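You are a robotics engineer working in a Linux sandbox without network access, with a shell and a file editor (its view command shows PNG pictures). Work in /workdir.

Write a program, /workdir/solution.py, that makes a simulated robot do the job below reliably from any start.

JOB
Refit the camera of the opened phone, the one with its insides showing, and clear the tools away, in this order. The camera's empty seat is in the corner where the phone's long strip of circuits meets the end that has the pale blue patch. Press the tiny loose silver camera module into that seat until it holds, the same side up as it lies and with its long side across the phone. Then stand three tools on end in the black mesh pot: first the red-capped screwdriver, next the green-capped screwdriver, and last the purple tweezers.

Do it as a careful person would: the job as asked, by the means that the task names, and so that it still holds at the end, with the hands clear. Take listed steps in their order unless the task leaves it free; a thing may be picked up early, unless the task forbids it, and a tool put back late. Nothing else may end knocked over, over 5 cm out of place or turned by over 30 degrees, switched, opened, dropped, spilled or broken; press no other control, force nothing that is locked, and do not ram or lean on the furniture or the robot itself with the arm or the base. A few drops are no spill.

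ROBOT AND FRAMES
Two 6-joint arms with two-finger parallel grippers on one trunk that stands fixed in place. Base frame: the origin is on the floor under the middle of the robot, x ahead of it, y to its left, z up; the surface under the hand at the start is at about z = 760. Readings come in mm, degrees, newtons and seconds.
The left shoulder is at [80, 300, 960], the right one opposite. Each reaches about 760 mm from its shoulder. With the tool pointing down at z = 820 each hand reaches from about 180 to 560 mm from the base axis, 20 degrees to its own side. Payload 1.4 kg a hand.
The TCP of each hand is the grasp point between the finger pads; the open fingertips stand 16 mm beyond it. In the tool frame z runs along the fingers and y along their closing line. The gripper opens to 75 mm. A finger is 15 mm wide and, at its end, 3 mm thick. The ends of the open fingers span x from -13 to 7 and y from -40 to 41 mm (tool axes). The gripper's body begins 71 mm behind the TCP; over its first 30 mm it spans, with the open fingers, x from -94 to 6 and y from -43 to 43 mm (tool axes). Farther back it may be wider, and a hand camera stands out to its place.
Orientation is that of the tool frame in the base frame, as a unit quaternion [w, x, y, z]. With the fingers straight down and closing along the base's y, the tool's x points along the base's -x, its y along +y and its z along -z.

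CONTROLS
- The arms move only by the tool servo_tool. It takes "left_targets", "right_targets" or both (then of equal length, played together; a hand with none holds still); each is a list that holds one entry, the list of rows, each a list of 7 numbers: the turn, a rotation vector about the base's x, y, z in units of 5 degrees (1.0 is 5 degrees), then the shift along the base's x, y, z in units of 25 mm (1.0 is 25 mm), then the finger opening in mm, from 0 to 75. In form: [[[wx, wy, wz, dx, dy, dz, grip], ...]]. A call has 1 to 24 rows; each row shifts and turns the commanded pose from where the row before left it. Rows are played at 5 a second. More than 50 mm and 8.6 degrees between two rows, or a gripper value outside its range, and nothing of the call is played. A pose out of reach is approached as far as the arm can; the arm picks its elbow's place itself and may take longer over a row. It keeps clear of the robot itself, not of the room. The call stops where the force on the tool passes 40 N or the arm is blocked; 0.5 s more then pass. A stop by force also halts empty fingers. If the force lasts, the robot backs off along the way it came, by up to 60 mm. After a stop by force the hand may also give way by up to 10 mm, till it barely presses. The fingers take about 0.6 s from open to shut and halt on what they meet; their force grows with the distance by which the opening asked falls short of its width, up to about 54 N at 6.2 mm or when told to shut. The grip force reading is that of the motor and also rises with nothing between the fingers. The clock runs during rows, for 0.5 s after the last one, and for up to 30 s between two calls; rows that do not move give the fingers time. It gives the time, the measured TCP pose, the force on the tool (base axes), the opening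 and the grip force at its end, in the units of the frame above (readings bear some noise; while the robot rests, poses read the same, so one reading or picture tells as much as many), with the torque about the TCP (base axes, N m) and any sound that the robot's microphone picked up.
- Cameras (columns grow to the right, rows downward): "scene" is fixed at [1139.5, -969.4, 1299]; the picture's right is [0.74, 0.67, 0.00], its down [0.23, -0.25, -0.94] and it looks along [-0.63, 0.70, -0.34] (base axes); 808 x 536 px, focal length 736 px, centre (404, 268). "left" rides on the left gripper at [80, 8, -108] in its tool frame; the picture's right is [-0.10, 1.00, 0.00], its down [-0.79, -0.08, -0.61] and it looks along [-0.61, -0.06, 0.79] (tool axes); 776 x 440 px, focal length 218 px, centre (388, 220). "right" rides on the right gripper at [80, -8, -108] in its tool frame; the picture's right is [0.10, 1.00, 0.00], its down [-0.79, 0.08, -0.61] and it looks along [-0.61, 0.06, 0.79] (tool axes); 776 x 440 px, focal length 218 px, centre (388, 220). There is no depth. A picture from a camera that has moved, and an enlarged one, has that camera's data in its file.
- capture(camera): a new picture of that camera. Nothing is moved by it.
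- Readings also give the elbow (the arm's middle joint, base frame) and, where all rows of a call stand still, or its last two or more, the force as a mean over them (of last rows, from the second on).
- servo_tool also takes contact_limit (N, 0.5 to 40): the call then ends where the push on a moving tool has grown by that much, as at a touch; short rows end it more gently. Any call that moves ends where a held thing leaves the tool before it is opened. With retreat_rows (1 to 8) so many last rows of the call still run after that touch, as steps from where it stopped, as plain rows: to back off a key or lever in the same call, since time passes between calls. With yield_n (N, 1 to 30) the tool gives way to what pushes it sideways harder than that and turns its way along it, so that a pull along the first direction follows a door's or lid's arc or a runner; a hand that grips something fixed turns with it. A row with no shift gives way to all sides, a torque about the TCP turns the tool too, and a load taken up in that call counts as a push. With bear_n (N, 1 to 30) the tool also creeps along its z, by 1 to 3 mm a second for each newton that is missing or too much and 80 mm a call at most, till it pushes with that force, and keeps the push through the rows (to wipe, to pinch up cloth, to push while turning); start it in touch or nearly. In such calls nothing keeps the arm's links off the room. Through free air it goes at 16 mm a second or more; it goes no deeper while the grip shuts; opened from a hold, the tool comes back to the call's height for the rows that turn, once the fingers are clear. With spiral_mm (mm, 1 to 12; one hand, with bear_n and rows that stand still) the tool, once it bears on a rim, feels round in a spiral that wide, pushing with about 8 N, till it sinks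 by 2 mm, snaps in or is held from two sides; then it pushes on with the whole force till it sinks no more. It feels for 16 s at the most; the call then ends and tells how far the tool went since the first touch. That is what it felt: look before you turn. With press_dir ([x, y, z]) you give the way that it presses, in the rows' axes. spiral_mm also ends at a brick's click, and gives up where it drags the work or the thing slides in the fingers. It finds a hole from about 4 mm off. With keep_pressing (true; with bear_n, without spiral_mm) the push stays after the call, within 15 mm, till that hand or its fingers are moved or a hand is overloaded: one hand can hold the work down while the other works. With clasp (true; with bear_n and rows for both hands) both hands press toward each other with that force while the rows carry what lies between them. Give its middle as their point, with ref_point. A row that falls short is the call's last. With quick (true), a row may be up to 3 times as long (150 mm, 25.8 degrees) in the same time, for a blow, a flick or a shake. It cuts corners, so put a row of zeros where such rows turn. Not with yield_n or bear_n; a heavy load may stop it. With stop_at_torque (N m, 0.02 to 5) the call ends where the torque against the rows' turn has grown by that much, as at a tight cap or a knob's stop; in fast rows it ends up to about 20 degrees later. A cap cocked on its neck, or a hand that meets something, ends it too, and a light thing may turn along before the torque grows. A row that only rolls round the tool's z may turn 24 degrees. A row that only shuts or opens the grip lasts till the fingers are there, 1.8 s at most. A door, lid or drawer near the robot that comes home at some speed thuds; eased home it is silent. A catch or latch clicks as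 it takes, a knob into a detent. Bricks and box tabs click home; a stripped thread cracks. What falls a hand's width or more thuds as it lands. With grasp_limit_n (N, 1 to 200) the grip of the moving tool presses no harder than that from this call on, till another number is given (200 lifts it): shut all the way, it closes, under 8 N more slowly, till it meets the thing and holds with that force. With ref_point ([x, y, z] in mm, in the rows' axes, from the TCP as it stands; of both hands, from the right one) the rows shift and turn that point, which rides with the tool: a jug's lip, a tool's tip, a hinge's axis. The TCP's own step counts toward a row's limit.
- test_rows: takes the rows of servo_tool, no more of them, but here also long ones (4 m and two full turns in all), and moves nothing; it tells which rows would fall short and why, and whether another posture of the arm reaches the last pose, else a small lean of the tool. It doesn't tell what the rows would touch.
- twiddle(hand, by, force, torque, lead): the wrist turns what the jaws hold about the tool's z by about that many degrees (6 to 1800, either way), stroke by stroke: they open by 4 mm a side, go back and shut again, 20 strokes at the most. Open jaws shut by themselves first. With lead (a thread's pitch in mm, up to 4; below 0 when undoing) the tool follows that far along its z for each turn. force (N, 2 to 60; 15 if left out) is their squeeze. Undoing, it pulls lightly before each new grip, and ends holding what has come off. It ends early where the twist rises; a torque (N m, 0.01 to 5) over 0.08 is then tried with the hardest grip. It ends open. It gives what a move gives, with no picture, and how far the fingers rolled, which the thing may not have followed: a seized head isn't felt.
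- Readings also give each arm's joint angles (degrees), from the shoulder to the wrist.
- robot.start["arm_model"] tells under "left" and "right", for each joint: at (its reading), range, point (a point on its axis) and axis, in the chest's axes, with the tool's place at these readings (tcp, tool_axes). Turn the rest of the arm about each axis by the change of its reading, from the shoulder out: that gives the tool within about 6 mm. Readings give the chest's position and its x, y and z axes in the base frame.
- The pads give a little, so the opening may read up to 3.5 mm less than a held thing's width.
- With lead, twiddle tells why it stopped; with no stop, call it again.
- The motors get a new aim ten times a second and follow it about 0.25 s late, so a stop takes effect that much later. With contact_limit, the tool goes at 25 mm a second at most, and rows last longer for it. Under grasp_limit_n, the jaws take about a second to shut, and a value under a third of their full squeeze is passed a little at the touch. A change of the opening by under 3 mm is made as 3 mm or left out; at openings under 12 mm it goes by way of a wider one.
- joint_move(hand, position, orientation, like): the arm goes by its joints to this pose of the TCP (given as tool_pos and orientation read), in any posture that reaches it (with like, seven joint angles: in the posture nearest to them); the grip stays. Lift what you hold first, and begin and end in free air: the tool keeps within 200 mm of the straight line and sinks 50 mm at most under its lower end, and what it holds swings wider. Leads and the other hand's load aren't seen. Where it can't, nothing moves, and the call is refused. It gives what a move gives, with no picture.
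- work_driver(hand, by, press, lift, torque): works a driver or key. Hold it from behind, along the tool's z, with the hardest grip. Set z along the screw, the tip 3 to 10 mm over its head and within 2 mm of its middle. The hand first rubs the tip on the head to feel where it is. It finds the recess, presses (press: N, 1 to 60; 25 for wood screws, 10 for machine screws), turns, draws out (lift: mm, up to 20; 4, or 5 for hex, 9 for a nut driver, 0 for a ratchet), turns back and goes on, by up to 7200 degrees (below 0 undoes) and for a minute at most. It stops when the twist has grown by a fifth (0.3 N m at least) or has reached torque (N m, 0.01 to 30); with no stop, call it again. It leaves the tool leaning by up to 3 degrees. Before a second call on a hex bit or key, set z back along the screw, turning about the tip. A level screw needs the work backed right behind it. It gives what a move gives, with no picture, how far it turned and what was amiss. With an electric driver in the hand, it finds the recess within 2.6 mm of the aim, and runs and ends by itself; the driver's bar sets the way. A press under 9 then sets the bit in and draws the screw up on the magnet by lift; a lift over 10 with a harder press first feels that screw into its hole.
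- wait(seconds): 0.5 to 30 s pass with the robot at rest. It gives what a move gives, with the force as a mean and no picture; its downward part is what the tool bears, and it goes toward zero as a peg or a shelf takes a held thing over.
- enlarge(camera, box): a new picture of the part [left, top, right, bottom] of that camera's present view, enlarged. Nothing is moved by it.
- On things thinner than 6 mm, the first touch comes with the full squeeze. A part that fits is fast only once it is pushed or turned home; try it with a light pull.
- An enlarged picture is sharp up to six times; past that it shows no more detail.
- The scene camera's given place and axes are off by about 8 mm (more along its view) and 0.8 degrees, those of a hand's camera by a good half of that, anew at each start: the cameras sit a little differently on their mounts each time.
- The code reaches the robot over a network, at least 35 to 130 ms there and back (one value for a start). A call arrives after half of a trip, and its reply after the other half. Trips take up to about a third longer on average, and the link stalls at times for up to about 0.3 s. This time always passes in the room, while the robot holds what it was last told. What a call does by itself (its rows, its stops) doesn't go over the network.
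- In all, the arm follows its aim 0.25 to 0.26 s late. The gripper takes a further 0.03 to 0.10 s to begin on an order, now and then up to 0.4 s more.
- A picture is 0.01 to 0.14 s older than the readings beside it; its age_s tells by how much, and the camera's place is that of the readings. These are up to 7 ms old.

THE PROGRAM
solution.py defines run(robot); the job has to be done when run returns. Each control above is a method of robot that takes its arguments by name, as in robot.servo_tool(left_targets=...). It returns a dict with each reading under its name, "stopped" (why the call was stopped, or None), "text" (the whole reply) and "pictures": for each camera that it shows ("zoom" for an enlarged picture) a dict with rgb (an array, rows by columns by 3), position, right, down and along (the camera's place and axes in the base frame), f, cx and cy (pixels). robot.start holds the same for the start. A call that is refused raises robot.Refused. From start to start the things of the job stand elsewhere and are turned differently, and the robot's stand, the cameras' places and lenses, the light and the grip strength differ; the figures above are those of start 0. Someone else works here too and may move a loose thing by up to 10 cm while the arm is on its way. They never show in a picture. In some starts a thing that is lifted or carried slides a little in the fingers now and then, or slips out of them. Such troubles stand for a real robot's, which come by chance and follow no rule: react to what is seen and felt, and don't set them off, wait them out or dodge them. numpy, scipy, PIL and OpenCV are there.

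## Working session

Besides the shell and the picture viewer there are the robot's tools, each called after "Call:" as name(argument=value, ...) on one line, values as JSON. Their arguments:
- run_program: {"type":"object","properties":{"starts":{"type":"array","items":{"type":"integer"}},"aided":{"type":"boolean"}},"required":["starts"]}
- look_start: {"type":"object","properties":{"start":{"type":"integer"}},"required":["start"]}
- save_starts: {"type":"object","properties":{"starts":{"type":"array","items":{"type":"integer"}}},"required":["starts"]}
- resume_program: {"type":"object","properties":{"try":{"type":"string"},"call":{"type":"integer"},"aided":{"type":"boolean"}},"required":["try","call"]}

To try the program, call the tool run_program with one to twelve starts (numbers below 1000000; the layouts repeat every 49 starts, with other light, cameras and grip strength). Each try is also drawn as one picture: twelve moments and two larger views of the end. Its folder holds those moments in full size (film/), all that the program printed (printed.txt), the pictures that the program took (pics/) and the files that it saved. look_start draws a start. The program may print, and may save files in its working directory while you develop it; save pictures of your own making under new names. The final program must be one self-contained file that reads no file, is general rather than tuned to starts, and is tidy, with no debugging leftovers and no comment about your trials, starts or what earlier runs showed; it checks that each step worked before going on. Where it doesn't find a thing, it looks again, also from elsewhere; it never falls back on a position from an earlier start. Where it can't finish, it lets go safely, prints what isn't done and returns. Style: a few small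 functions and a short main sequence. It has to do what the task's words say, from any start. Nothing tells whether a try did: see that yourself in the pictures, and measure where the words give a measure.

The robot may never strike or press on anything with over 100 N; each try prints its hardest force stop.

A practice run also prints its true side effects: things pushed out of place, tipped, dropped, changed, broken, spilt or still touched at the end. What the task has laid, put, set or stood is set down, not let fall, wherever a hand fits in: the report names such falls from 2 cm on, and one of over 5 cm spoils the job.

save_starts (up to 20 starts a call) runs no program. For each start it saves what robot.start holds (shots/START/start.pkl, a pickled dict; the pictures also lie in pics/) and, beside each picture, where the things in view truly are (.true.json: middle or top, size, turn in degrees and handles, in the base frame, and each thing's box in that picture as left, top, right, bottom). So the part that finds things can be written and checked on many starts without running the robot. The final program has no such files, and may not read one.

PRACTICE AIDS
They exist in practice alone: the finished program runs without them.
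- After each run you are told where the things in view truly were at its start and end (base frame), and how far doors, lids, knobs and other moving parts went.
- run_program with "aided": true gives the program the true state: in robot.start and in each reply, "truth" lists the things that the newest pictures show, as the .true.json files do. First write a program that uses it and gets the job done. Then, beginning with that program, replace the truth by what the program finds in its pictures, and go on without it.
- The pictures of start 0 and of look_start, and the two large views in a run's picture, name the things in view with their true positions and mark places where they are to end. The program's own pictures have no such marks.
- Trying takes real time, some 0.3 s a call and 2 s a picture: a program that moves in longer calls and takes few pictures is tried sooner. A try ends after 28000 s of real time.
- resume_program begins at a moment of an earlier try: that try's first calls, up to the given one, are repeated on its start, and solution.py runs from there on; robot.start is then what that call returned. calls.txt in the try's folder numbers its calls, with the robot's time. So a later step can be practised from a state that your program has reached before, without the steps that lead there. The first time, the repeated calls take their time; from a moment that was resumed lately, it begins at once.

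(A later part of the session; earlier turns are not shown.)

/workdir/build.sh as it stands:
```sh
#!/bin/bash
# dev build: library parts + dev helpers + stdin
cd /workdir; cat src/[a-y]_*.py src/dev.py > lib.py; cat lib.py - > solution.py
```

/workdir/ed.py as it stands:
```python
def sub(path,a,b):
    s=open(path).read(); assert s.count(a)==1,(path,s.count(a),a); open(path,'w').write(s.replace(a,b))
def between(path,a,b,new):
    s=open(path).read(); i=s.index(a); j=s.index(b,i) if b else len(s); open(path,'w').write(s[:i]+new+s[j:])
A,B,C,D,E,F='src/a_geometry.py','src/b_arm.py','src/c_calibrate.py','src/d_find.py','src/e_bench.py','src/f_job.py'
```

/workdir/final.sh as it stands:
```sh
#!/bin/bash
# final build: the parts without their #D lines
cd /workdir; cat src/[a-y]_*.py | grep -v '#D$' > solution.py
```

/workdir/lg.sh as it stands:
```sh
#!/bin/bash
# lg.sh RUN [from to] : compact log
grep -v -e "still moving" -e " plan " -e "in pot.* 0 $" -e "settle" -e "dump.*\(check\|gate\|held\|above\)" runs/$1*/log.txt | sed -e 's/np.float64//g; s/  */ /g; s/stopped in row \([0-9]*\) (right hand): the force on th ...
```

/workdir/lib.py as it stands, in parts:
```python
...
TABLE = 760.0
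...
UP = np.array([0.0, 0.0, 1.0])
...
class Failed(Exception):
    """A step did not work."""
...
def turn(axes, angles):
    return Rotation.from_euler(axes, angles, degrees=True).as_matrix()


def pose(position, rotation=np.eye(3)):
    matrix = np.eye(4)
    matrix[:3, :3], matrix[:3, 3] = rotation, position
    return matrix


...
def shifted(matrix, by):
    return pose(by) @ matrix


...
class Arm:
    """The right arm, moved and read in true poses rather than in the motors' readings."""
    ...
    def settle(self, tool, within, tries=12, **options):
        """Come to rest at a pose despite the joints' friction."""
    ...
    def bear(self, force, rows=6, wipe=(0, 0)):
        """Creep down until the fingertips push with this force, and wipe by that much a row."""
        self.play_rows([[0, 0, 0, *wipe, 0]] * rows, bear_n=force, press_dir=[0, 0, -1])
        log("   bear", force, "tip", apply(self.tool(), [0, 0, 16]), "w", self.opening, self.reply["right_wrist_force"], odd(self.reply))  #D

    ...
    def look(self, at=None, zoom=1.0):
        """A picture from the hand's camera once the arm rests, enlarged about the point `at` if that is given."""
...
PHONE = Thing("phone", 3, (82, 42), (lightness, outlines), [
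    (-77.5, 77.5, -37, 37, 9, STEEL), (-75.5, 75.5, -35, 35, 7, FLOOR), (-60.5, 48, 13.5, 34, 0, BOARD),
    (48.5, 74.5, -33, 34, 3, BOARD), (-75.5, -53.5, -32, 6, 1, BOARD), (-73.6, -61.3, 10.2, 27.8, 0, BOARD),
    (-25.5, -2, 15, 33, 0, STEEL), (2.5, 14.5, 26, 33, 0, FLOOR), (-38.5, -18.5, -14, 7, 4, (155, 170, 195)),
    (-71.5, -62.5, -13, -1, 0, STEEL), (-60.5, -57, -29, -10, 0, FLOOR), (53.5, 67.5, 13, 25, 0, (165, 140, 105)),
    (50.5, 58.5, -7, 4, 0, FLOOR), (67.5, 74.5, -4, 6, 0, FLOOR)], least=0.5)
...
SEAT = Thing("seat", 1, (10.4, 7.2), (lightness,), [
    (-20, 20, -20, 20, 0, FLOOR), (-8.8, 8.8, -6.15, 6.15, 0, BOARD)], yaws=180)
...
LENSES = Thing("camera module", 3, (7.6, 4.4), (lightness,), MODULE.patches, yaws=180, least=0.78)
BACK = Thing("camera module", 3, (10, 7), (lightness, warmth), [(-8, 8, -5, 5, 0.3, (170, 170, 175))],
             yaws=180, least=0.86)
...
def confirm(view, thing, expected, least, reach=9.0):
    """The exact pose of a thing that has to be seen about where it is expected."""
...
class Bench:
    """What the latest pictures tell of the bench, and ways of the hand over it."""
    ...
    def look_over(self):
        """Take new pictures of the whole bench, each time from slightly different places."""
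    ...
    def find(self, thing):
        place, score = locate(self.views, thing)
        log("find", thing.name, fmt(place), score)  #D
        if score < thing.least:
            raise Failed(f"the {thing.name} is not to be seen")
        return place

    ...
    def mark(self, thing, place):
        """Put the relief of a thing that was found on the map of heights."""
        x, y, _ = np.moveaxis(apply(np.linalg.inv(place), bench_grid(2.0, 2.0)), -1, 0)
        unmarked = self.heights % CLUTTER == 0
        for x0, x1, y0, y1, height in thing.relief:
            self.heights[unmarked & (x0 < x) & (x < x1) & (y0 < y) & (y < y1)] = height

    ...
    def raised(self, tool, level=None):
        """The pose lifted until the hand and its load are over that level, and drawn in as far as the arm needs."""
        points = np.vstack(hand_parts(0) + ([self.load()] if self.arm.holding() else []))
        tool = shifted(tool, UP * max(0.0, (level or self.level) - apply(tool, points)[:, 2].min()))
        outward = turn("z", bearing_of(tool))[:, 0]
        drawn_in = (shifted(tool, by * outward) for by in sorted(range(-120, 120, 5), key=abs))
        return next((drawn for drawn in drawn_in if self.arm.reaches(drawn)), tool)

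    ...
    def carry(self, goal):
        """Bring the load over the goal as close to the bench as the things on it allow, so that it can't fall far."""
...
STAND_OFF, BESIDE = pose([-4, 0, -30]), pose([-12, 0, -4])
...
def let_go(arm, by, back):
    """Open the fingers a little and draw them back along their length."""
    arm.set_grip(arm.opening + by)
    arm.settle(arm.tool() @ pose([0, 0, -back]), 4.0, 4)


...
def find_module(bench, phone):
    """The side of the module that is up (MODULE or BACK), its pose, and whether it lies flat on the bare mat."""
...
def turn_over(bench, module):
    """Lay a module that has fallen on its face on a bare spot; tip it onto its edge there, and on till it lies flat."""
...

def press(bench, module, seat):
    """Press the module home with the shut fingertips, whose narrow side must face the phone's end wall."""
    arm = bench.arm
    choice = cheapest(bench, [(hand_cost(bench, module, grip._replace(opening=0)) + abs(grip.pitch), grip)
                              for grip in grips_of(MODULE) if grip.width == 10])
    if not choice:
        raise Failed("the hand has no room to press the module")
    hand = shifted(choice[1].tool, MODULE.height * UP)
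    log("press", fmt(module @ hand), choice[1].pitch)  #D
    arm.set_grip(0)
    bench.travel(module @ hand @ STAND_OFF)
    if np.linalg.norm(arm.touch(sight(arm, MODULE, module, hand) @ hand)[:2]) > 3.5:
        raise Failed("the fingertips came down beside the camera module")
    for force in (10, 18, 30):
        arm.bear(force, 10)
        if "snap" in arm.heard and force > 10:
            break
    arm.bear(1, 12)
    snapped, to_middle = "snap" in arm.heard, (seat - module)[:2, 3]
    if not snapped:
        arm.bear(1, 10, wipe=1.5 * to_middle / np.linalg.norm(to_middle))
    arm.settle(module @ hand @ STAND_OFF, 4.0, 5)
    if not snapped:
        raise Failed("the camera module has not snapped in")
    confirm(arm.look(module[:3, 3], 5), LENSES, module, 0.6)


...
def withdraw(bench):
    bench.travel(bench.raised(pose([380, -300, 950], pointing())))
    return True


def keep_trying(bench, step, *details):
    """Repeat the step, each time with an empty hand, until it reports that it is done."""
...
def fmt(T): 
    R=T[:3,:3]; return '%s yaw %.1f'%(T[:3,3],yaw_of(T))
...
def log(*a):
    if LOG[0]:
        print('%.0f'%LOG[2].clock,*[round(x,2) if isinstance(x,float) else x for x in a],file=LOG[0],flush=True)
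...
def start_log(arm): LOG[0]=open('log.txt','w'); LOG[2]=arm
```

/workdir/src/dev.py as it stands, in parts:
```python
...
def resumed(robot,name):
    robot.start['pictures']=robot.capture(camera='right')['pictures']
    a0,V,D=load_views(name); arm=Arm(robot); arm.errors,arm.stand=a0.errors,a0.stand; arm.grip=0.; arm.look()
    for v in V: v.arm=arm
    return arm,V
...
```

```bash
cd /workdir && cat > tmp/sab2.txt <<'EOF'
RNG=np.random.default_rng(5)
def drop_in_seat(bench, goal):
    arm, over_seat = bench.arm, UP * (goal[2, 3] - TABLE - SEAT.height)
    beside = bench.raised(goal @ bench.hold.tool @ BESIDE, TABLE + 15)
    bench.carry(beside)
    arm.settle(beside, 2.5, 4)
    view = arm.look(goal[:3, 3], 4)
    seat = confirm(view, SEAT, shifted(goal, -over_seat), 0.6, 6.0)
    module = confirm(view, LENSES, arm.tool() @ np.linalg.inv(bench.hold.tool), 0.6)
    off=pose([RNG.choice([-1,1])*RNG.uniform(4,6),RNG.uniform(-1.5,1.5),0],turn('z',RNG.uniform(-6,6))); log('OFFSET',fmt(off))
    tool = shifted(seat@off, over_seat) @ np.linalg.inv(module) @ arm.tool()
    arm.settle(shifted(tool, 6 * UP), 1.5, 4)
    arm.settle(tool, 0.5, 20)
    let_go(arm, 6, 36)
    raise Failed('practice offset')
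def run(robot):
    bench = Bench(Arm(robot)); start_log(bench.arm); RNG.random(int(robot.start['pictures']['right']['rgb'].sum()%97))
    keep_trying(bench,learn_arm); print(keep_trying(bench,refit_camera)); withdraw(bench)
EOF
./build.sh < tmp/sab2.txt
```

```text
(no output)
```

Call:
run_program(starts=[0,13,220,222])

```text
start 0: the program ran to its end; ended at 271 s after 190 calls; force stops 0; side effects: none; picture: runs/037_start0/film.png
truly, at the start (base frame, mm): opened phone middle [419.0, -161.0, 763.0], turned 144.0 degrees; red-capped screwdriver middle [478.0, -267.0, 766.0], turned 87.0 degrees; pen pot middle [624.0, -197.0, 809.0], turned 109.0 degrees; green-capped screwdriver middle [482.0, -310.0, 766.0], turned 87.0 degrees; purple tweezers middle [478.0, -373.0, 764.0], turned -171.0 degrees; steel pry card middle [463.0, -310.0, 760.0], turned -138.0 degrees; purple tweezers leg middle [481.0, -375.0, 764.0], turned to -0.0 degrees (shut 0.0, open 1.0); heating plate switch middle [463.0, -418.0, 780.0], turned to -11.0 degrees (shut -11.0, open 11.0); green swivel cap middle [543.0, -302.0, 770.0], turned to -2.9 degrees (shut 0.0, open 360.0); red swivel cap middle [539.0, -259.0, 770.0], turned to -2.9 degrees (shut 0.0, open 360.0); steel tweezers leg middle [548.0, -329.0, 763.0], turned to -0.0 degrees (shut 0.0, open 1.0); steel tweezers middle [543.0, -325.0, 763.0], turned -154.0 degrees; camera module middle [540.0, -170.0, 761.0], turned -82.0 degrees; tape roll middle [616.0, -370.0, 770.0], turned -160.0 degrees; heating plate dial middle [464.0, -541.0, 788.0], turned to 0.0 degrees (shut 0.0, open 240.0); white phone middle [506.0, 79.0, 765.0], turned -85.0 degrees
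truly, at the end (base frame, mm): opened phone middle [419.0, -161.0, 763.0], turned 144.0 degrees; red-capped screwdriver middle [478.0, -267.0, 766.0], turned 87.0 degrees; pen pot middle [624.0, -197.0, 809.0], turned 109.0 degrees; green-capped screwdriver middle [482.0, -310.0, 766.0], turned 87.0 degrees; purple tweezers middle [478.0, -373.0, 764.0], turned -171.0 degrees; steel pry card middle [463.0, -310.0, 760.0], turned -138.0 degrees; opened phone side key middle [430.0, -215.0, 764.0], slid to -0.0 (shut 0.0, open 1.0); camera module middle [464.0, -217.0, 763.0], turned 145.0 degrees; heating plate switch middle [463.0, -418.0, 780.0], turned to -11.0 degrees (shut -11.0, open 11.0); purple tweezers leg middle [481.0, -375.0, 764.0], turned to -0.0 degrees (shut 0.0, open 1.0); green swivel cap middle [543.0, -302.0, 770.0], turned to -2.9 degrees (shut 0.0, open 360.0); red swivel cap middle [539.0, -259.0, 770.0], turned to -2.9 degrees (shut 0.0, open 360.0); steel tweezers leg middle [548.0, -329.0, 763.0], turned to -0.0 degrees (shut 0.0, open 1.0); steel tweezers middle [543.0, -325.0, 763.0], turned -154.0 degrees; white phone middle [506.0, 79.0, 765.0], turned -85.0 degrees; yellowed phone case middle [506.0, 79.0, 765.0], turned -85.0 degrees
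truly, parts that move: purple tweezers leg turns from 0 (shut) to 1 (open) degrees: -0 at the start, -0 to -0 on the way, -0 at the end; heating plate switch turns from -11 (shut) to 11 (open) degrees: -11 at the start, -11 to -11 on the way, -11 at the end; green swivel cap turns from 0 (shut) to 360 (open) degrees: -2.9 at the start, -2.9 to -2.9 on the way, -2.9 at the end; red swivel cap turns from 0 (shut) to 360 (open) degrees: -2.9 at the start, -2.9 to -2.9 on the way, -2.9 at the end; steel tweezers leg turns from 0 (shut) to 1 (open) degrees: -0 at the start, -0 to -0 on the way, -0 at the end; heating plate dial turns from 0 (shut) to 240 (open) degrees: 0 at the start, 0 to 0 on the way, 0 at the end; opened phone side key slides from 0 (shut) to 1 (open) mm: -0 at the start, -0 to -0 on the way, -0 at the end; cracked black phone side key slides from 0 (shut) to 1 (open) mm: -0 at the start, -0 to -0 on the way, -0 at the end
Trying again: practice offset
Trying again: the camera module has not snapped in
True

start 13: the program ran to its end; ended at 247 s after 172 calls; force stops 0; side effects: none; picture: runs/037_start13/film.png
truly, at the start (base frame, mm): opened phone middle [309.0, -148.0, 763.0], turned 179.0 degrees; red-capped screwdriver middle [378.0, -267.0, 766.0], turned 87.0 degrees; pen pot middle [545.0, -193.0, 809.0], turned 8.0 degrees; green-capped screwdriver middle [382.0, -310.0, 766.0], turned 87.0 degrees; purple tweezers middle [331.0, -376.0, 764.0], turned 172.0 degrees; green swivel cap middle [443.0, -302.0, 770.0], turned to -2.9 degrees (shut 0.0, open 360.0); steel pry card middle [363.0, -310.0, 760.0], turned -138.0 degrees; red swivel cap middle [439.0, -259.0, 770.0], turned to -2.9 degrees (shut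 0.0, open 360.0); steel tweezers leg middle [448.0, -329.0, 763.0], turned to -0.0 degrees (shut 0.0, open 1.0); steel tweezers middle [443.0, -325.0, 763.0], turned -154.0 degrees; purple tweezers leg middle [333.0, -379.0, 764.0], turned to -0.0 degrees (shut 0.0, open 1.0); heating plate switch middle [363.0, -418.0, 780.0], turned to -11.0 degrees (shut -11.0, open 11.0); opened phone side key middle [349.0, -186.0, 764.0], slid to -0.0 (shut 0.0, open 1.0); tape roll middle [516.0, -370.0, 770.0], turned -160.0 degrees; camera module middle [440.0, -170.0, 761.0], turned -82.0 degrees; bubble wrap middle [532.0, -366.0, 761.0], its own corners [[483.0, -314.0, 761.0], [477.0, -410.0, 761.0], [580.0, -418.0, 761.0], [587.0, -322.0, 761.0]], 100% lying open
truly, at the end (base frame, mm): opened phone middle [310.0, -148.0, 763.0], turned 180.0 degrees; red-capped screwdriver middle [378.0, -267.0, 766.0], turned 87.0 degrees; pen pot middle [545.0, -193.0, 809.0], turned 8.0 degrees; green-capped screwdriver middle [382.0, -310.0, 766.0], turned 87.0 degrees; purple tweezers middle [331.0, -376.0, 764.0], turned 172.0 degrees; steel pry card middle [363.0, -310.0, 760.0], turned -138.0 degrees; green swivel cap middle [443.0, -302.0, 770.0], turned to -2.9 degrees (shut 0.0, open 360.0); red swivel cap middle [439.0, -259.0, 770.0], turned to -2.9 degrees (shut 0.0, open 360.0); purple tweezers leg middle [333.0, -379.0, 764.0], turned to -0.0 degrees (shut 0.0, open 1.0); steel tweezers leg middle [448.0, -329.0, 763.0], turned to -0.0 degrees (shut 0.0, open 1.0); heating plate switch middle [363.0, -418.0, 780.0], turned to -11.0 degrees (shut -11.0, open 11.0); steel tweezers middle [443.0, -325.0, 763.0], turned -154.0 degrees; opened phone side key middle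 [349.0, -186.0, 764.0], slid to -0.0 (shut 0.0, open 1.0); camera module middle [378.0, -167.0, 763.0], turned -4.0 degrees; tape roll middle [516.0, -370.0, 770.0], turned -160.0 degrees; white phone middle [406.0, 79.0, 765.0], turned -85.0 degrees
truly, parts that move: green swivel cap turns from 0 (shut) to 360 (open) degrees: -2.9 at the start, -2.9 to -2.9 on the way, -2.9 at the end; red swivel cap turns from 0 (shut) to 360 (open) degrees: -2.9 at the start, -2.9 to -2.9 on the way, -2.9 at the end; steel tweezers leg turns from 0 (shut) to 1 (open) degrees: -0 at the start, -0 to -0 on the way, -0 at the end; purple tweezers leg turns from 0 (shut) to 1 (open) degrees: -0 at the start, -0 to -0 on the way, -0 at the end; heating plate switch turns from -11 (shut) to 11 (open) degrees: -11 at the start, -11 to -11 on the way, -11 at the end; opened phone side key slides from 0 (shut) to 1 (open) mm: -0 at the start, -0 to -0 on the way, -0 at the end; cracked black phone side key slides from 0 (shut) to 1 (open) mm: -0 at the start, -0 to -0 on the way, -0 at the end; white phone side key slides from 0 (shut) to 1 (open) mm: -0 at the start, -0 to -0 on the way, -0 at the end
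Trying again: practice offset
Trying again: the camera module has not snapped in
True

start 220: the program ran to its end; ended at 931 s after 612 calls; force stops 0; side effects: none; picture: runs/037_start220/film.png
truly, at the start (base frame, mm): opened phone middle [308.0, -159.0, 763.0], turned 81.0 degrees; red-capped screwdriver middle [378.0, -267.0, 766.0], turned 87.0 degrees; pen pot middle [549.0, -168.0, 809.0], turned -143.0 degrees; green-capped screwdriver middle [382.0, -310.0, 766.0], turned 87.0 degrees; purple tweezers middle [503.0, -313.0, 766.0], turned 39.0 degrees; green swivel cap middle [443.0, -302.0, 770.0], turned to -2.9 degrees (shut 0.0, open 360.0); red swivel cap middle [439.0, -259.0, 770.0], turned to -2.9 degrees (shut 0.0, open 360.0); steel pry card middle [363.0, -310.0, 760.0], turned -138.0 degrees; steel tweezers leg middle [448.0, -329.0, 763.0], turned to -0.0 degrees (shut 0.0, open 1.0); steel tweezers middle [443.0, -325.0, 763.0], turned -154.0 degrees; purple tweezers leg middle [499.0, -313.0, 766.0], turned to -0.0 degrees (shut 0.0, open 1.0); heating plate switch middle [363.0, -418.0, 780.0], turned to -11.0 degrees (shut -11.0, open 11.0); tape roll middle [516.0, -370.0, 770.0], turned -160.0 degrees; camera module middle [440.0, -170.0, 761.0], turned -82.0 degrees; bubble wrap middle [532.0, -366.0, 761.0], its own corners [[483.0, -314.0, 761.0], [477.0, -410.0, 761.0], [581.0, -418.0, 761.0], [587.0, -322.0, 761.0]], 100% lying open; screen heating plate middle [461.0, -494.0, 771.0], turned -93.0 degrees
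truly, at the end (base frame, mm): opened phone middle [308.0, -158.0, 763.0], turned 81.0 degrees; red-capped screwdriver middle [378.0, -267.0, 766.0], turned 87.0 degrees; pen pot middle [549.0, -168.0, 809.0], turned -143.0 degrees; green-capped screwdriver middle [382.0, -310.0, 766.0], turned 87.0 degrees; purple tweezers middle [503.0, -313.0, 766.0], turned 39.0 degrees; green swivel cap middle [443.0, -302.0, 770.0], turned to -2.9 degrees (shut 0.0, open 360.0); steel pry card middle [363.0, -310.0, 760.0], turned -138.0 degrees; red swivel cap middle [439.0, -259.0, 770.0], turned to -2.9 degrees (shut 0.0, open 360.0); steel tweezers leg middle [448.0, -329.0, 763.0], turned to -0.0 degrees (shut 0.0, open 1.0); steel tweezers middle [443.0, -325.0, 763.0], turned -154.0 degrees; heating plate switch middle [363.0, -418.0, 780.0], turned to -11.0 degrees (shut -11.0, open 11.0); purple tweezers leg middle [499.0, -313.0, 766.0], turned to -0.0 degrees (shut 0.0, open 1.0); camera module middle [283.0, -222.0, 763.0], turned -95.0 degrees; tape roll middle [516.0, -370.0, 770.0], turned -160.0 degrees; bubble wrap middle [532.0, -366.0, 761.0], its own corners [[483.0, -314.0, 761.0], [477.0, -410.0, 761.0], [581.0, -418.0, 761.0], [587.0, -322.0, 761.0]], 100% lying open; white phone middle [406.0, 79.0, 765.0], turned -85.0 degrees
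truly, parts that move: green swivel cap turns from 0 (shut) to 360 (open) degrees: -2.9 at the start, -2.9 to -2.9 on the way, -2.9 at the end; red swivel cap turns from 0 (shut) to 360 (open) degrees: -2.9 at the start, -2.9 to -2.9 on the way, -2.9 at the end; steel tweezers leg turns from 0 (shut) to 1 (open) degrees: -0 at the start, -0 to -0 on the way, -0 at the end; purple tweezers leg turns from 0 (shut) to 1 (open) degrees: -0 at the start, -0 to -0 on the way, -0 at the end; heating plate switch turns from -11 (shut) to 11 (open) degrees: -11 at the start, -11 to -11 on the way, -11 at the end; heating plate dial turns from 0 (shut) to 240 (open) degrees: 0 at the start, 0 to 0 on the way, 0 at the end; opened phone side key slides from 0 (shut) to 1 (open) mm: -0 at the start, -0 to -0 on the way, -0 at the end; cracked black phone side key slides from 0 (shut) to 1 (open) mm: -0 at the start, -0 to -0 on the way, -0 at the end
Trying again: stopped in row 4 (right hand): the held thing left the tool
Trying again: practice offset
Trying again: the camera module has not snapped in
Trying again: the camera module has not snapped in
Trying again: the camera module has not snapped in
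Trying again: the camera module has not snapped in
Trying again: the camera module has not snapped in
Trying again: the camera module has not snapped in
Trying again: the camera module has not snapped in
Trying again: the camera module has not snapped in
Trying again: the camera module has not snapped in
Trying again: the camera module has not snapped in
Trying again: the camera module has not snapped in
Trying again: the camera module has not snapped in
False

start 222: the program ran to its end; ended at 244 s after 176 calls; force stops 0; side effects: none; picture: runs/037_start222/film.png
truly, at the start (base frame, mm): opened phone middle [340.0, -200.0, 763.0], turned -106.0 degrees; red-capped screwdriver middle [428.0, -317.0, 766.0], turned 87.0 degrees; pen pot middle [591.0, -166.0, 809.0], turned 36.0 degrees; green-capped screwdriver middle [432.0, -360.0, 766.0], turned 87.0 degrees; purple tweezers middle [553.0, -363.0, 766.0], turned 39.0 degrees; steel pry card middle [413.0, -360.0, 760.0], turned -138.0 degrees; red swivel cap middle [489.0, -309.0, 770.0], turned to -2.9 degrees (shut 0.0, open 360.0); green swivel cap middle [493.0, -352.0, 770.0], turned to -2.9 degrees (shut 0.0, open 360.0); camera module middle [490.0, -220.0, 761.0], turned -82.0 degrees; steel tweezers leg middle [498.0, -379.0, 763.0], turned to -0.0 degrees (shut 0.0, open 1.0); steel tweezers middle [493.0, -375.0, 763.0], turned -154.0 degrees; heating plate switch middle [413.0, -468.0, 780.0], turned to -11.0 degrees (shut -11.0, open 11.0); purple tweezers leg middle [549.0, -363.0, 766.0], turned to -0.0 degrees (shut 0.0, open 1.0); tape roll middle [566.0, -420.0, 770.0], turned -160.0 degrees; bubble wrap middle [582.0, -416.0, 761.0], its own corners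 [[533.0, -364.0, 761.0], [527.0, -460.0, 761.0], [631.0, -468.0, 761.0], [637.0, -372.0, 761.0]], 100% lying open; cracked black phone middle [455.0, -54.0, 764.0], turned -88.0 degrees
truly, at the end (base frame, mm): opened phone middle [340.0, -200.0, 763.0], turned -106.0 degrees; red-capped screwdriver middle [428.0, -317.0, 766.0], turned 87.0 degrees; pen pot middle [591.0, -166.0, 809.0], turned 36.0 degrees; green-capped screwdriver middle [432.0, -360.0, 766.0], turned 87.0 degrees; purple tweezers middle [553.0, -363.0, 766.0], turned 39.0 degrees; steel pry card middle [413.0, -360.0, 760.0], turned -138.0 degrees; red swivel cap middle [489.0, -309.0, 770.0], turned to -2.9 degrees (shut 0.0, open 360.0); green swivel cap middle [493.0, -352.0, 770.0], turned to -2.9 degrees (shut 0.0, open 360.0); opened phone side key middle [388.0, -172.0, 764.0], slid to -0.0 (shut 0.0, open 1.0); steel tweezers leg middle [498.0, -379.0, 763.0], turned to -0.0 degrees (shut 0.0, open 1.0); steel tweezers middle [493.0, -375.0, 763.0], turned -154.0 degrees; heating plate switch middle [413.0, -468.0, 780.0], turned to -11.0 degrees (shut -11.0, open 11.0); camera module middle [377.0, -139.0, 763.0], turned -112.0 degrees; purple tweezers leg middle [549.0, -363.0, 766.0], turned to -0.0 degrees (shut 0.0, open 1.0); tape roll middle [566.0, -420.0, 770.0], turned -160.0 degrees; bubble wrap middle [582.0, -416.0, 761.0], its own corners [[533.0, -364.0, 761.0], [527.0, -460.0, 761.0], [631.0, -468.0, 761.0], [637.0, -372.0, 761.0]], 100% lying open
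truly, parts that move: red swivel cap turns from 0 (shut) to 360 (open) degrees: -2.9 at the start, -2.9 to -2.9 on the way, -2.9 at the end; green swivel cap turns from 0 (shut) to 360 (open) degrees: -2.9 at the start, -2.9 to -2.9 on the way, -2.9 at the end; steel tweezers leg turns from 0 (shut) to 1 (open) degrees: -0 at the start, -0 to -0 on the way, -0 at the end; heating plate switch turns from -11 (shut) to 11 (open) degrees: -11 at the start, -11 to -11 on the way, -11 at the end; purple tweezers leg turns from 0 (shut) to 1 (open) degrees: -0 at the start, -0 to -0 on the way, -0 at the end; heating plate dial turns from 0 (shut) to 240 (open) degrees: 0 at the start, 0 to 0 on the way, 0 at the end; white phone side key slides from 0 (shut) to 1 (open) mm: -0 at the start, -0 to -0 on the way, -0 at the end; opened phone side key slides from 0 (shut) to 1 (open) mm: -0 at the start, -0 to -0 on the way, -0 at the end
Trying again: practice offset
Trying again: the camera module has not snapped in
True
```

```bash
cd /workdir; for s in 0 13 222 220; do echo == $s; ./lg.sh 037_start$s | sed -n '/OFFSET/,$p' | grep -e OFFSET -e "module in seat" -e " press " -e " touch " -e " bear " -e TROUBLE -e "confirm camera" | head -$([ $s = 220 ] && echo 50 || echo 18) | cut -c1-150; done; ./lg.sh 037_start220 | grep -e "module in seat" -e "dump.*confirm" | cut -c1-100
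```

```text
== 0
133 OFFSET [4.54 1.14 0. ] yaw -5.2
150 TROUBLE practice offset [] [ 461.76 -217.18 819.7 ] yaw 138.1 22.1
179 module in seat [4.69 1.42 1.54] yaw -179.6
179 press [ 462.79 -218.35 780.54] yaw -125.3 0
189 confirm camera module [ 0.36 -0.83 0. ] yaw 0.2 0.98
195 bear 3 tip [ 464.09 -219.15 762.47] w 0.0 [-3.6, 0.4, 3.4] []
195 touch [ 0.55 -0.52 -2.07]
198 bear 10 tip [ 464.29 -219.1 761.57] w 0.0 [-2.6, 0.2, 9.9] []
200 bear 18 tip [ 464.59 -219.3 760.63] w 0.0 [-6.3, 0.7, 17.7] []
203 bear 30 tip [ 465.13 -220.58 759.2 ] w 0.3 [-6.8, 0.7, 28.4] []
206 bear 1 tip [ 465.15 -220.77 761.86] w 0.3 [5.9, 3.8, 6.6] []
208 bear 1 tip [ 465.61 -217.4 762.53] w 0.0 [-3.7, -3.2, 6.6] []
211 TROUBLE the camera module has not snapped in [] [ 463.38 -212.79 809.75] yaw -125.0 0.0
240 module in seat [1.62 1.49 1.5 ] yaw -179.4
240 press [ 465.14 -215.77 780.5 ] yaw -125.0 0
247 confirm camera module [-0.53 -1.39 0. ] yaw -0.2 0.98
254 bear 3 tip [ 466.14 -217.61 762.59] w 0.0 [-3.8, -0.9, 4.0] []
254 touch [ 0.34 -0.61 -1.91]
== 13
120 OFFSET [-4.99 0.53 0. ] yaw -5.3
131 TROUBLE practice offset [] [ 392.96 -171.87 814.35] yaw 174.5 22.1
159 module in seat [ 5.38 -0.22 1.5 ] yaw 175.6
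159 press [ 393.28 -173.5 780.5 ] yaw -94.8 0
167 confirm camera module [-0.35 -1.24 0. ] yaw 0.2 0.96
174 bear 3 tip [ 396.14 -173.8 762.28] w 0.0 [-3.4, -1.4, 4.3] []
174 touch [ 1.79 0.23 -2.22]
176 bear 10 tip [ 396.42 -173.93 762.13] w 0.0 [-5.2, -0.9, 10.2] []
179 bear 18 tip [ 396.96 -175.31 761.82] w 0.0 [-5.9, -1.3, 18.3] []
182 bear 30 tip [ 397.02 -175.39 760.48] w 0.1 [-7.5, 0.1, 29.3] []
185 bear 1 tip [ 397.33 -175.52 761.48] w 0.1 [2.0, 3.6, 7.2] []
187 bear 1 tip [ 397.52 -166.71 762.25] w 0.0 [-5.4, -3.9, 4.1] ['heard: snap']
189 TROUBLE the camera module has not snapped in [] [ 392.89 -166.71 810.58] yaw -94.7 0.0
218 module in seat [0.23 0.85 1.5 ] yaw 176.3
218 press [ 394.71 -168.6 780.5 ] yaw -94.2 0
225 confirm camera module [-0.4 -1.82 0. ] yaw 0.0 0.98
230 bear 3 tip [ 395.51 -171.34 761.98] w 0.0 [-5.0, -2.1, 5.2] []
230 touch [-0.75 -2.05 -2.53]
== 222
122 OFFSET [-5.03 -0.64 0. ] yaw -5.4
130 TROUBLE practice offset [] [ 375.75 -139.89 812.6 ] yaw -111.8 21.9
158 module in seat [-5.18 -0.39 1.88] yaw 174.4
158 press [ 376.57 -139.18 780.88] yaw 158.2 0
168 confirm camera module [ 0.77 -1.06 0. ] yaw -0.3 0.95
175 bear 3 tip [ 376.66 -137.39 762.62] w 0.0 [-5.1, -0.5, 5.1] []
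175 touch [ 0.64 0.63 -2.26]
177 bear 10 tip [ 376.45 -137.06 761.9 ] w 0.0 [-6.3, -2.7, 11.1] []
180 bear 18 tip [ 376.03 -135.91 761.26] w 0.0 [-6.0, -3.7, 18.0] []
182 bear 30 tip [ 375.98 -135.89 760.71] w 0.0 [-3.8, -4.2, 28.8] []
185 bear 1 tip [ 376.55 -136.9 762.13] w 0.0 [2.8, -0.2, 7.3] []
188 bear 1 tip [ 382.16 -137.96 762.92] w 0.0 [-5.1, -0.7, 3.7] ['heard: snap']
190 TROUBLE the camera module has not snapped in [] [ 381.77 -143.71 809.7 ] yaw 158.0 0.0
215 module in seat [-0.27 1.13 1.5 ] yaw 174.3
215 press [ 381.86 -139.18 780.5 ] yaw 158.2 0
221 confirm camera module [ 0.6 -0.57 0. ] yaw -0.2 0.96
228 bear 3 tip [ 383.55 -138.33 762.54] w 0.0 [-1.9, -1.3, 5.7] []
228 touch [ 2.17 0.13 -1.96]
== 220
184 OFFSET [5.26 1.3 0. ] yaw 5.1
194 TROUBLE practice offset [] [ 278.57 -219.81 820.97] yaw 85.5 21.9
231 module in seat [-4.94 -1.46 1.74] yaw 4.7
231 press [ 276.27 -220.53 780.74] yaw 176.7 0
239 confirm camera module [0.63 0.29 0. ] yaw -0.3 0.97
244 bear 3 tip [ 276.81 -221.02 762.34] w 0.0 [-1.7, -0.4, 4.6] []
244 touch [ 1.56 -0.15 -2.4 ]
247 bear 10 tip [ 276.68 -220.96 761.57] w 0.0 [-2.5, -2.7, 12.5] []
250 bear 18 tip [ 277.09 -220.84 761.19] w 0.0 [-2.1, -1.2, 21.4] []
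252 bear 30 tip [ 276.86 -220.58 760.34] w 0.0 [-0.6, -2.9, 30.6] []
255 bear 1 tip [ 276.92 -220.54 762.2 ] w 0.0 [2.7, -0.7, 5.3] []
258 bear 1 tip [ 275.52 -220.65 762.24] w 0.0 [4.9, -0.3, 6.8] []
260 TROUBLE the camera module has not snapped in [] [ 279.09 -219.79 810.83] yaw 176.8 0.0
291 module in seat [-5.33 0.16 1.92] yaw 4.4
291 press [ 276.28 -221.18 780.92] yaw 176.5 0
297 confirm camera module [ 0.69 -0.39 0. ] yaw -0.3 0.97
302 bear 3 tip [ 274.91 -220.79 762.35] w 0.0 [-3.9, -2.2, 5.2] []
302 touch [-0.29 0.09 -2.58]
305 bear 10 tip [ 275.32 -220.67 761.74] w 0.0 [-4.2, -1.4, 12.8] []
308 bear 18 tip [ 275.1 -220.79 761.18] w 0.0 [-3.2, -1.4, 21.0] []
310 bear 30 tip [ 275.15 -220.75 759.73] w 0.0 [-1.9, -2.5, 30.8] []
313 bear 1 tip [ 275.38 -220.57 762.1 ] w 0.0 [4.3, 0.2, 7.1] []
316 bear 1 tip [ 273.55 -219.22 762.17] w 0.0 [5.1, -1.9, 6.1] []
318 TROUBLE the camera module has not snapped in [] [ 279.42 -218.61 812.57] yaw 176.8 0.0
349 module in seat [-5.4 -1.17 1.88] yaw 4.8
349 press [ 276.06 -220.31 780.88] yaw 176.7 0
354 confirm camera module [ 0.69 -0.05 0. ] yaw -0.4 0.97
362 bear 3 tip [ 276.05 -219.61 762.3 ] w 0.0 [-1.7, -0.2, 5.1] []
362 touch [ 1.14 0.8 -2.59]
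364 bear 10 tip [ 275.98 -219.63 761.84] w 0.0 [-3.9, -1.7, 11.6] []
367 bear 18 tip [ 275.94 -219.54 761.36] w 0.0 [-3.7, -1.4, 20.3] []
370 bear 30 tip [ 275.99 -219.52 760.07] w 0.0 [-2.9, -0.6, 29.6] []
372 bear 1 tip [ 276. -219.51 762.22] w 0.0 [2.0, 0.6, 6.2] []
375 bear 1 tip [ 274.6 -219.2 762.14] w 0.0 [5.2, -0.5, 6.8] []
377 TROUBLE the camera module has not snapped in [] [ 280.39 -218.77 812.9 ] yaw 177.0 0.0
408 module in seat [-5.41 -0.54 1.94] yaw 4.7
408 press [ 276.21 -220.49 780.94] yaw 176.6 0
416 confirm camera module [ 0.78 -0.42 0. ] yaw -0.5 0.97
424 bear 3 tip [ 275.2 -219.25 762.26] w 0.0 [-1.8, -0.4, 5.2] []
424 touch [ 0.18 0.89 -2.69]
427 bear 10 tip [ 275.31 -219.27 761.8 ] w 0.0 [-4.0, -1.3, 12.4] []
430 bear 18 tip [ 275.38 -219.25 761.27] w 0.0 [-3.5, -1.5, 19.6] []
432 bear 30 tip [ 274.95 -219.23 760.18] w 0.0 [-2.0, -0.6, 30.7] []
435 bear 1 tip [ 275.27 -219.04 762.06] w 0.0 [3.7, 0.6, 5.2] []
438 bear 1 tip [ 273.69 -218.95 762.36] w 0.0 [4.7, -1.4, 6.6] []
440 TROUBLE the camera module has not snapped in [] [ 280.72 -219.98 812.05] yaw 176.9 0.0
472 module in seat [-4.87 -1.2 1.74] yaw 4.7
472 press [ 275.94 -219.93 780.74] yaw 176.7 0
477 confirm camera module [ 0.73 -0.31 0. ] yaw -0.5 0.97
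483 bear 3 tip [ 275.51 -219.28 762.19] w 0.0 [-1.5, -1.5, 5.5] []
93 module in seat [-150.81 -75.59 0. ] yaw -163.4
108 dump 5 confirm
150 module in seat [-143.71 -71.8 0. ] yaw -163.7
163 dump 10 confirm
184 dump 12 confirm
184 dump 13 confirm
231 module in seat [-4.94 -1.46 1.74] yaw 4.7
239 dump 17 confirm
291 module in seat [-5.33 0.16 1.92] yaw 4.4
297 dump 21 confirm
349 module in seat [-5.4 -1.17 1.88] yaw 4.8
354 dump 25 confirm
408 module in seat [-5.41 -0.54 1.94] yaw 4.7
416 dump 29 confirm
472 module in seat [-4.87 -1.2 1.74] yaw 4.7
477 dump 33 confirm
527 module in seat [-4.66 -1.74 1.63] yaw 4.9
533 dump 37 confirm
588 module in seat [-5.09 -0.6 1.79] yaw 4.7
595 dump 41 confirm
653 module in seat [-5.02 -1.15 1.81] yaw 4.5
658 dump 45 confirm
714 module in seat [-5.26 -1.83 1.88] yaw 5.1
722 dump 49 confirm
776 module in seat [-4.99 -0.58 1.77] yaw 4.4
781 dump 53 confirm
835 module in seat [-4.86 -1.45 1.83] yaw 4.7
841 dump 57 confirm
897 module in seat [-4.74 -0.43 1.83] yaw 4.1
904 dump 61 confirm
```

```bash
cd /workdir && python - <<'EOF'
from ed import *
sub(F,'''def press(bench, module, seat):''','''def slide(arm, by):
    """Drag the module under the fingertips until they have gone a little farther than that, or it snaps in."""
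    start, direction = arm.tool()[:2, 3], by / np.linalg.norm(by)
    for _ in range(6):
        if "snap" not in arm.heard and (arm.tool()[:2, 3] - start) @ direction < np.linalg.norm(by) + 2:
            arm.bear(1, 5, wipe=1.5 * direction)


def press(bench, module, seat):''')
sub(F,'''    snapped, to_middle = "snap" in arm.heard, (seat - module)[:2, 3]
    if not snapped:
        arm.bear(1, 10, wipe=1.5 * to_middle / np.linalg.norm(to_middle))
''','''    snapped = "snap" in arm.heard
    slide(arm, (seat - module)[:2, 3])
''')
EOF
sed 's/RUN/037_start220/; s/STOP/[278.57,-219.81,820.97]/' tmp/res.txt | ./build.sh; awk '$2>186 && $2<204' runs/037_start220/calls.txt; ls runs/037_start220 | grep over | head -2
```

```text
127 186.1 s servo_tool
128 186.9 s servo_tool
129 187.7 s servo_tool
130 188.6 s servo_tool
131 189.4 s servo_tool
132 190.2 s servo_tool
133 191.6 s servo_tool
134 193.1 s servo_tool
135 193.9 s servo_tool
136 195.7 s servo_tool
137 201.2 s servo_tool
138 203.0 s servo_tool
v002_over.pkl
v007_over.pkl
```

Call:
resume_program(try="037_start220", call=136)

```text
start 220: the program crashed; ended at 197 s after 4 calls; force stops 0; side effects: none; picture: runs/038_start220/film.png
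truly, at the start (base frame, mm): opened phone middle [308.0, -159.0, 763.0], turned 81.0 degrees; red-capped screwdriver middle [378.0, -267.0, 766.0], turned 87.0 degrees; pen pot middle [549.0, -168.0, 809.0], turned -143.0 degrees; green-capped screwdriver middle [382.0, -310.0, 766.0], turned 87.0 degrees; purple tweezers middle [503.0, -313.0, 766.0], turned 39.0 degrees; green swivel cap middle [443.0, -302.0, 770.0], turned to -2.9 degrees (shut 0.0, open 360.0); red swivel cap middle [439.0, -259.0, 770.0], turned to -2.9 degrees (shut 0.0, open 360.0); steel pry card middle [363.0, -310.0, 760.0], turned -138.0 degrees; steel tweezers leg middle [448.0, -329.0, 763.0], turned to -0.0 degrees (shut 0.0, open 1.0); steel tweezers middle [443.0, -325.0, 763.0], turned -154.0 degrees; purple tweezers leg middle [499.0, -313.0, 766.0], turned to -0.0 degrees (shut 0.0, open 1.0); heating plate switch middle [363.0, -418.0, 780.0], turned to -11.0 degrees (shut -11.0, open 11.0); tape roll middle [516.0, -370.0, 770.0], turned -160.0 degrees; camera module middle [440.0, -170.0, 761.0], turned -82.0 degrees; bubble wrap middle [532.0, -366.0, 761.0], its own corners [[483.0, -314.0, 761.0], [477.0, -410.0, 761.0], [581.0, -418.0, 761.0], [587.0, -322.0, 761.0]], 100% lying open; screen heating plate middle [461.0, -494.0, 771.0], turned -93.0 degrees
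truly, at the end (base frame, mm): opened phone middle [308.0, -159.0, 763.0], turned 81.0 degrees; red-capped screwdriver middle [378.0, -267.0, 766.0], turned 87.0 degrees; pen pot middle [549.0, -168.0, 809.0], turned -143.0 degrees; green-capped screwdriver middle [382.0, -310.0, 766.0], turned 87.0 degrees; purple tweezers middle [503.0, -313.0, 766.0], turned 39.0 degrees; camera module middle [285.0, -223.0, 763.0], turned -95.0 degrees; steel pry card middle [363.0, -310.0, 760.0], turned -138.0 degrees; red swivel cap middle [439.0, -259.0, 770.0], turned to -2.9 degrees (shut 0.0, open 360.0); green swivel cap middle [443.0, -302.0, 770.0], turned to -2.9 degrees (shut 0.0, open 360.0); steel tweezers leg middle [448.0, -329.0, 763.0], turned to -0.0 degrees (shut 0.0, open 1.0); steel tweezers middle [443.0, -325.0, 763.0], turned -154.0 degrees; heating plate switch middle [363.0, -418.0, 780.0], turned to -11.0 degrees (shut -11.0, open 11.0); white phone middle [406.0, 79.0, 765.0], turned -85.0 degrees; yellowed phone case middle [406.0, 79.0, 765.0], turned -85.0 degrees; purple tweezers leg middle [499.0, -313.0, 766.0], turned to -0.0 degrees (shut 0.0, open 1.0); lid middle [530.0, 73.0, 852.0], turned 14.0 degrees
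truly, parts that move: green swivel cap turns from 0 (shut) to 360 (open) degrees: -2.9 at the start, -2.9 to -2.9 on the way, -2.9 at the end; red swivel cap turns from 0 (shut) to 360 (open) degrees: -2.9 at the start, -2.9 to -2.9 on the way, -2.9 at the end; steel tweezers leg turns from 0 (shut) to 1 (open) degrees: -0 at the start, -0 to -0 on the way, -0 at the end; purple tweezers leg turns from 0 (shut) to 1 (open) degrees: -0 at the start, -0 to -0 on the way, -0 at the end; heating plate switch turns from -11 (shut) to 11 (open) degrees: -11 at the start, -11 to -11 on the way, -11 at the end; heating plate dial turns from 0 (shut) to 240 (open) degrees: 0 at the start, 0 to 0 on the way, 0 at the end; white phone side key slides from 0 (shut) to 1 (open) mm: -0 at the start, -0 to -0 on the way, -0 at the end
Traceback (most recent call last):
  File "solution.py", line 1191, in run
    print(keep_trying(bench,refit_camera))
          ~~~~~~~~~~~^^^^^^^^^^^^^^^^^^^^
  File "solution.py", line 1141, in keep_trying
    put_down(bench)
    ~~~~~~~~^^^^^^^
  File "solution.py", line 924, in put_down
    if bench.pot_moved():
       ~~~~~~~~~~~~~~~^^
  File "solution.py", line 653, in pot_moved
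    bared = (self.pot_foot - self.foot_of_pot(SceneView(self.arm), 0.0) > 0.1).sum()
                             ~~~~~~~~~~~~~~~~^^^^^^^^^^^^^^^^^^^^^^^^^^
  File "solution.py", line 649, in foot_of_pot
    return cv2.GaussianBlur(warmth(scene.sample(level_grid(self.pot[:3, 3], 66, 2.0), margin), 2), (9, 9), 2)
                                                           ~~~~~~~~^^^^^^^
TypeError: 'NoneType' object is not subscriptable
```

```bash
cd /workdir && ./lg.sh 038 | grep -e "module in seat" -e " press " -e " touch " -e " bear " -e TROUBLE -e "confirm camera" | head -50 | cut -c1-150
```

```text
(no output)
```

```bash
cd /workdir && sed -i 's/arm.grip=0.; arm.look()/arm.grip=float(round(arm.opening)); arm.look()/' src/dev.py && sed 's/RUN/037_start220/; s/STOP/[278.57,-219.81,820.97]/' tmp/res.txt | ./build.sh
```

```text
(no output)
```

Call:
resume_program(try="037_start220", call=136)

```text
start 220: the program ran to its end; ended at 326 s after 85 calls; force stops 0; side effects: none; picture: runs/039_start220/film.png
truly, at the start (base frame, mm): opened phone middle [308.0, -159.0, 763.0], turned 81.0 degrees; red-capped screwdriver middle [378.0, -267.0, 766.0], turned 87.0 degrees; pen pot middle [549.0, -168.0, 809.0], turned -143.0 degrees; green-capped screwdriver middle [382.0, -310.0, 766.0], turned 87.0 degrees; purple tweezers middle [503.0, -313.0, 766.0], turned 39.0 degrees; green swivel cap middle [443.0, -302.0, 770.0], turned to -2.9 degrees (shut 0.0, open 360.0); red swivel cap middle [439.0, -259.0, 770.0], turned to -2.9 degrees (shut 0.0, open 360.0); steel pry card middle [363.0, -310.0, 760.0], turned -138.0 degrees; steel tweezers leg middle [448.0, -329.0, 763.0], turned to -0.0 degrees (shut 0.0, open 1.0);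 steel tweezers middle [443.0, -325.0, 763.0], turned -154.0 degrees; purple tweezers leg middle [499.0, -313.0, 766.0], turned to -0.0 degrees (shut 0.0, open 1.0); heating plate switch middle [363.0, -418.0, 780.0], turned to -11.0 degrees (shut -11.0, open 11.0); tape roll middle [516.0, -370.0, 770.0], turned -160.0 degrees; camera module middle [440.0, -170.0, 761.0], turned -82.0 degrees; bubble wrap middle [532.0, -366.0, 761.0], its own corners [[483.0, -314.0, 761.0], [477.0, -410.0, 761.0], [581.0, -418.0, 761.0], [587.0, -322.0, 761.0]], 100% lying open; screen heating plate middle [461.0, -494.0, 771.0], turned -93.0 degrees
truly, at the end (base frame, mm): opened phone middle [304.0, -158.0, 763.0], turned 79.0 degrees; red-capped screwdriver middle [378.0, -267.0, 766.0], turned 87.0 degrees; pen pot middle [549.0, -168.0, 809.0], turned -143.0 degrees; green-capped screwdriver middle [382.0, -310.0, 766.0], turned 87.0 degrees; purple tweezers middle [503.0, -313.0, 766.0], turned 39.0 degrees; green swivel cap middle [443.0, -302.0, 770.0], turned to -2.9 degrees (shut 0.0, open 360.0); red swivel cap middle [439.0, -259.0, 770.0], turned to -2.9 degrees (shut 0.0, open 360.0); steel pry card middle [363.0, -310.0, 760.0], turned -138.0 degrees; steel tweezers leg middle [448.0, -329.0, 763.0], turned to -0.0 degrees (shut 0.0, open 1.0); steel tweezers middle [443.0, -325.0, 763.0], turned -154.0 degrees; heating plate switch middle [363.0, -418.0, 780.0], turned to -11.0 degrees (shut -11.0, open 11.0); purple tweezers leg middle [499.0, -313.0, 766.0], turned to -0.0 degrees (shut 0.0, open 1.0); tape roll middle [516.0, -370.0, 770.0], turned -160.0 degrees; camera module middle [273.0, -222.0, 763.0], turned -99.0 degrees; bubble wrap middle [532.0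, -366.0, 761.0], its own corners [[483.0, -314.0, 761.0], [477.0, -410.0, 761.0], [581.0, -418.0, 761.0], [587.0, -322.0, 761.0]], 100% lying open; white phone middle [406.0, 79.0, 765.0], turned -85.0 degrees
truly, parts that move: green swivel cap turns from 0 (shut) to 360 (open) degrees: -2.9 at the start, -2.9 to -2.9 on the way, -2.9 at the end; red swivel cap turns from 0 (shut) to 360 (open) degrees: -2.9 at the start, -2.9 to -2.9 on the way, -2.9 at the end; steel tweezers leg turns from 0 (shut) to 1 (open) degrees: -0 at the start, -0 to -0 on the way, -0 at the end; purple tweezers leg turns from 0 (shut) to 1 (open) degrees: -0 at the start, -0 to -0 on the way, -0 at the end; heating plate switch turns from -11 (shut) to 11 (open) degrees: -11 at the start, -11 to -11 on the way, -11 at the end; opened phone side key slides from 0 (shut) to 1 (open) mm: -0 at the start, -0 to -0 on the way, -0 at the end; heating plate dial turns from 0 (shut) to 240 (open) degrees: 0 at the start, 0 to 0 on the way, 0 at the end; cracked black phone side key slides from 0 (shut) to 1 (open) mm: -0 at the start, -0 to -0 on the way, -0 at the end
Trying again: the camera module has not snapped in
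True
```

```bash
cd /workdir && ./lg.sh 039 | grep -e "module in seat" -e " press " -e " touch " -e " bear " -e TROUBLE -e "confirm camera" | head -50 | cut -c1-150
```

```text
230 module in seat [-5.56 -0.17 2.01] yaw 4.3
230 press [ 276.33 -221.23 781.01] yaw 176.4 0
240 confirm camera module [ 0.7 -0.16 0. ] yaw -0.2 0.97
245 bear 3 tip [ 276.88 -220.7 762.47] w 0.0 [-2.1, -0.7, 5.6] []
245 touch [ 1.76 0.45 -2.55]
248 bear 10 tip [ 277. -220.54 761.7 ] w 0.0 [-4.1, -2.6, 12.4] []
251 bear 18 tip [ 277.19 -220.49 761.22] w 0.0 [-3.5, -1.9, 19.9] []
253 bear 30 tip [ 276.83 -220.38 759.7 ] w 0.0 [-1.7, -2.2, 30.8] []
256 bear 1 tip [ 277.12 -220.2 762.23] w 0.0 [4.1, -0.9, 5.9] []
258 bear 1 tip [ 276.42 -219.79 761.98] w 0.0 [4.6, -1.7, 7.4] []
260 bear 1 tip [ 275.41 -219.05 762.33] w 0.0 [5.1, -1.4, 5.1] []
261 bear 1 tip [ 272.22 -217.71 762.5 ] w 0.0 [3.8, -0.3, 4.9] []
263 bear 1 tip [ 265.87 -216.88 762.51] w 0.0 [5.3, -1.4, 5.8] ['heard: snap']
266 TROUBLE the camera module has not snapped in [] [ 280.54 -218.51 811.41] yaw 176.7 0.0
298 module in seat [-0.67 1.26 1.5 ] yaw 1.6
298 press [ 265.31 -220.07 780.5 ] yaw 171.5 0
303 confirm camera module [ 0.88 -0.48 0. ] yaw 0.1 0.98
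308 bear 3 tip [ 264.72 -219.52 762.25] w 0.0 [-3.3, -2.4, 5.8] []
308 touch [ 0.69 0.11 -2.26]
311 bear 10 tip [ 264.79 -219.4 761.86] w 0.0 [-3.7, -2.0, 12.4] []
314 bear 18 tip [ 264.96 -219.35 761.39] w 0.0 [-3.1, -2.7, 20.7] []
317 bear 1 tip [ 264.79 -219.39 762.27] w 0.0 [0.1, -1.6, 5.3] []
320 confirm camera module [0.65 0.11 0. ] yaw 0.4 0.98
```

```bash
cd /workdir && cp -r src tmp/src_v8 && cat > tmp/sab3.txt <<'EOF'
def flip(bench):
    bench.look_over(); phone=bench.find(PHONE); bench.mark(PHONE,phone)
    side,module,flat=find_module(bench,phone)
    if side is BACK: return True
    turn_over(bench,module); log('FLIPPED'); return True
def run(robot):
    bench = Bench(Arm(robot)); start_log(bench.arm)
    keep_trying(bench,learn_arm); keep_trying(bench,flip); print('flipped'); print(keep_trying(bench,refit_camera)); withdraw(bench)
EOF
./build.sh < tmp/sab3.txt
```

```text
(no output)
```

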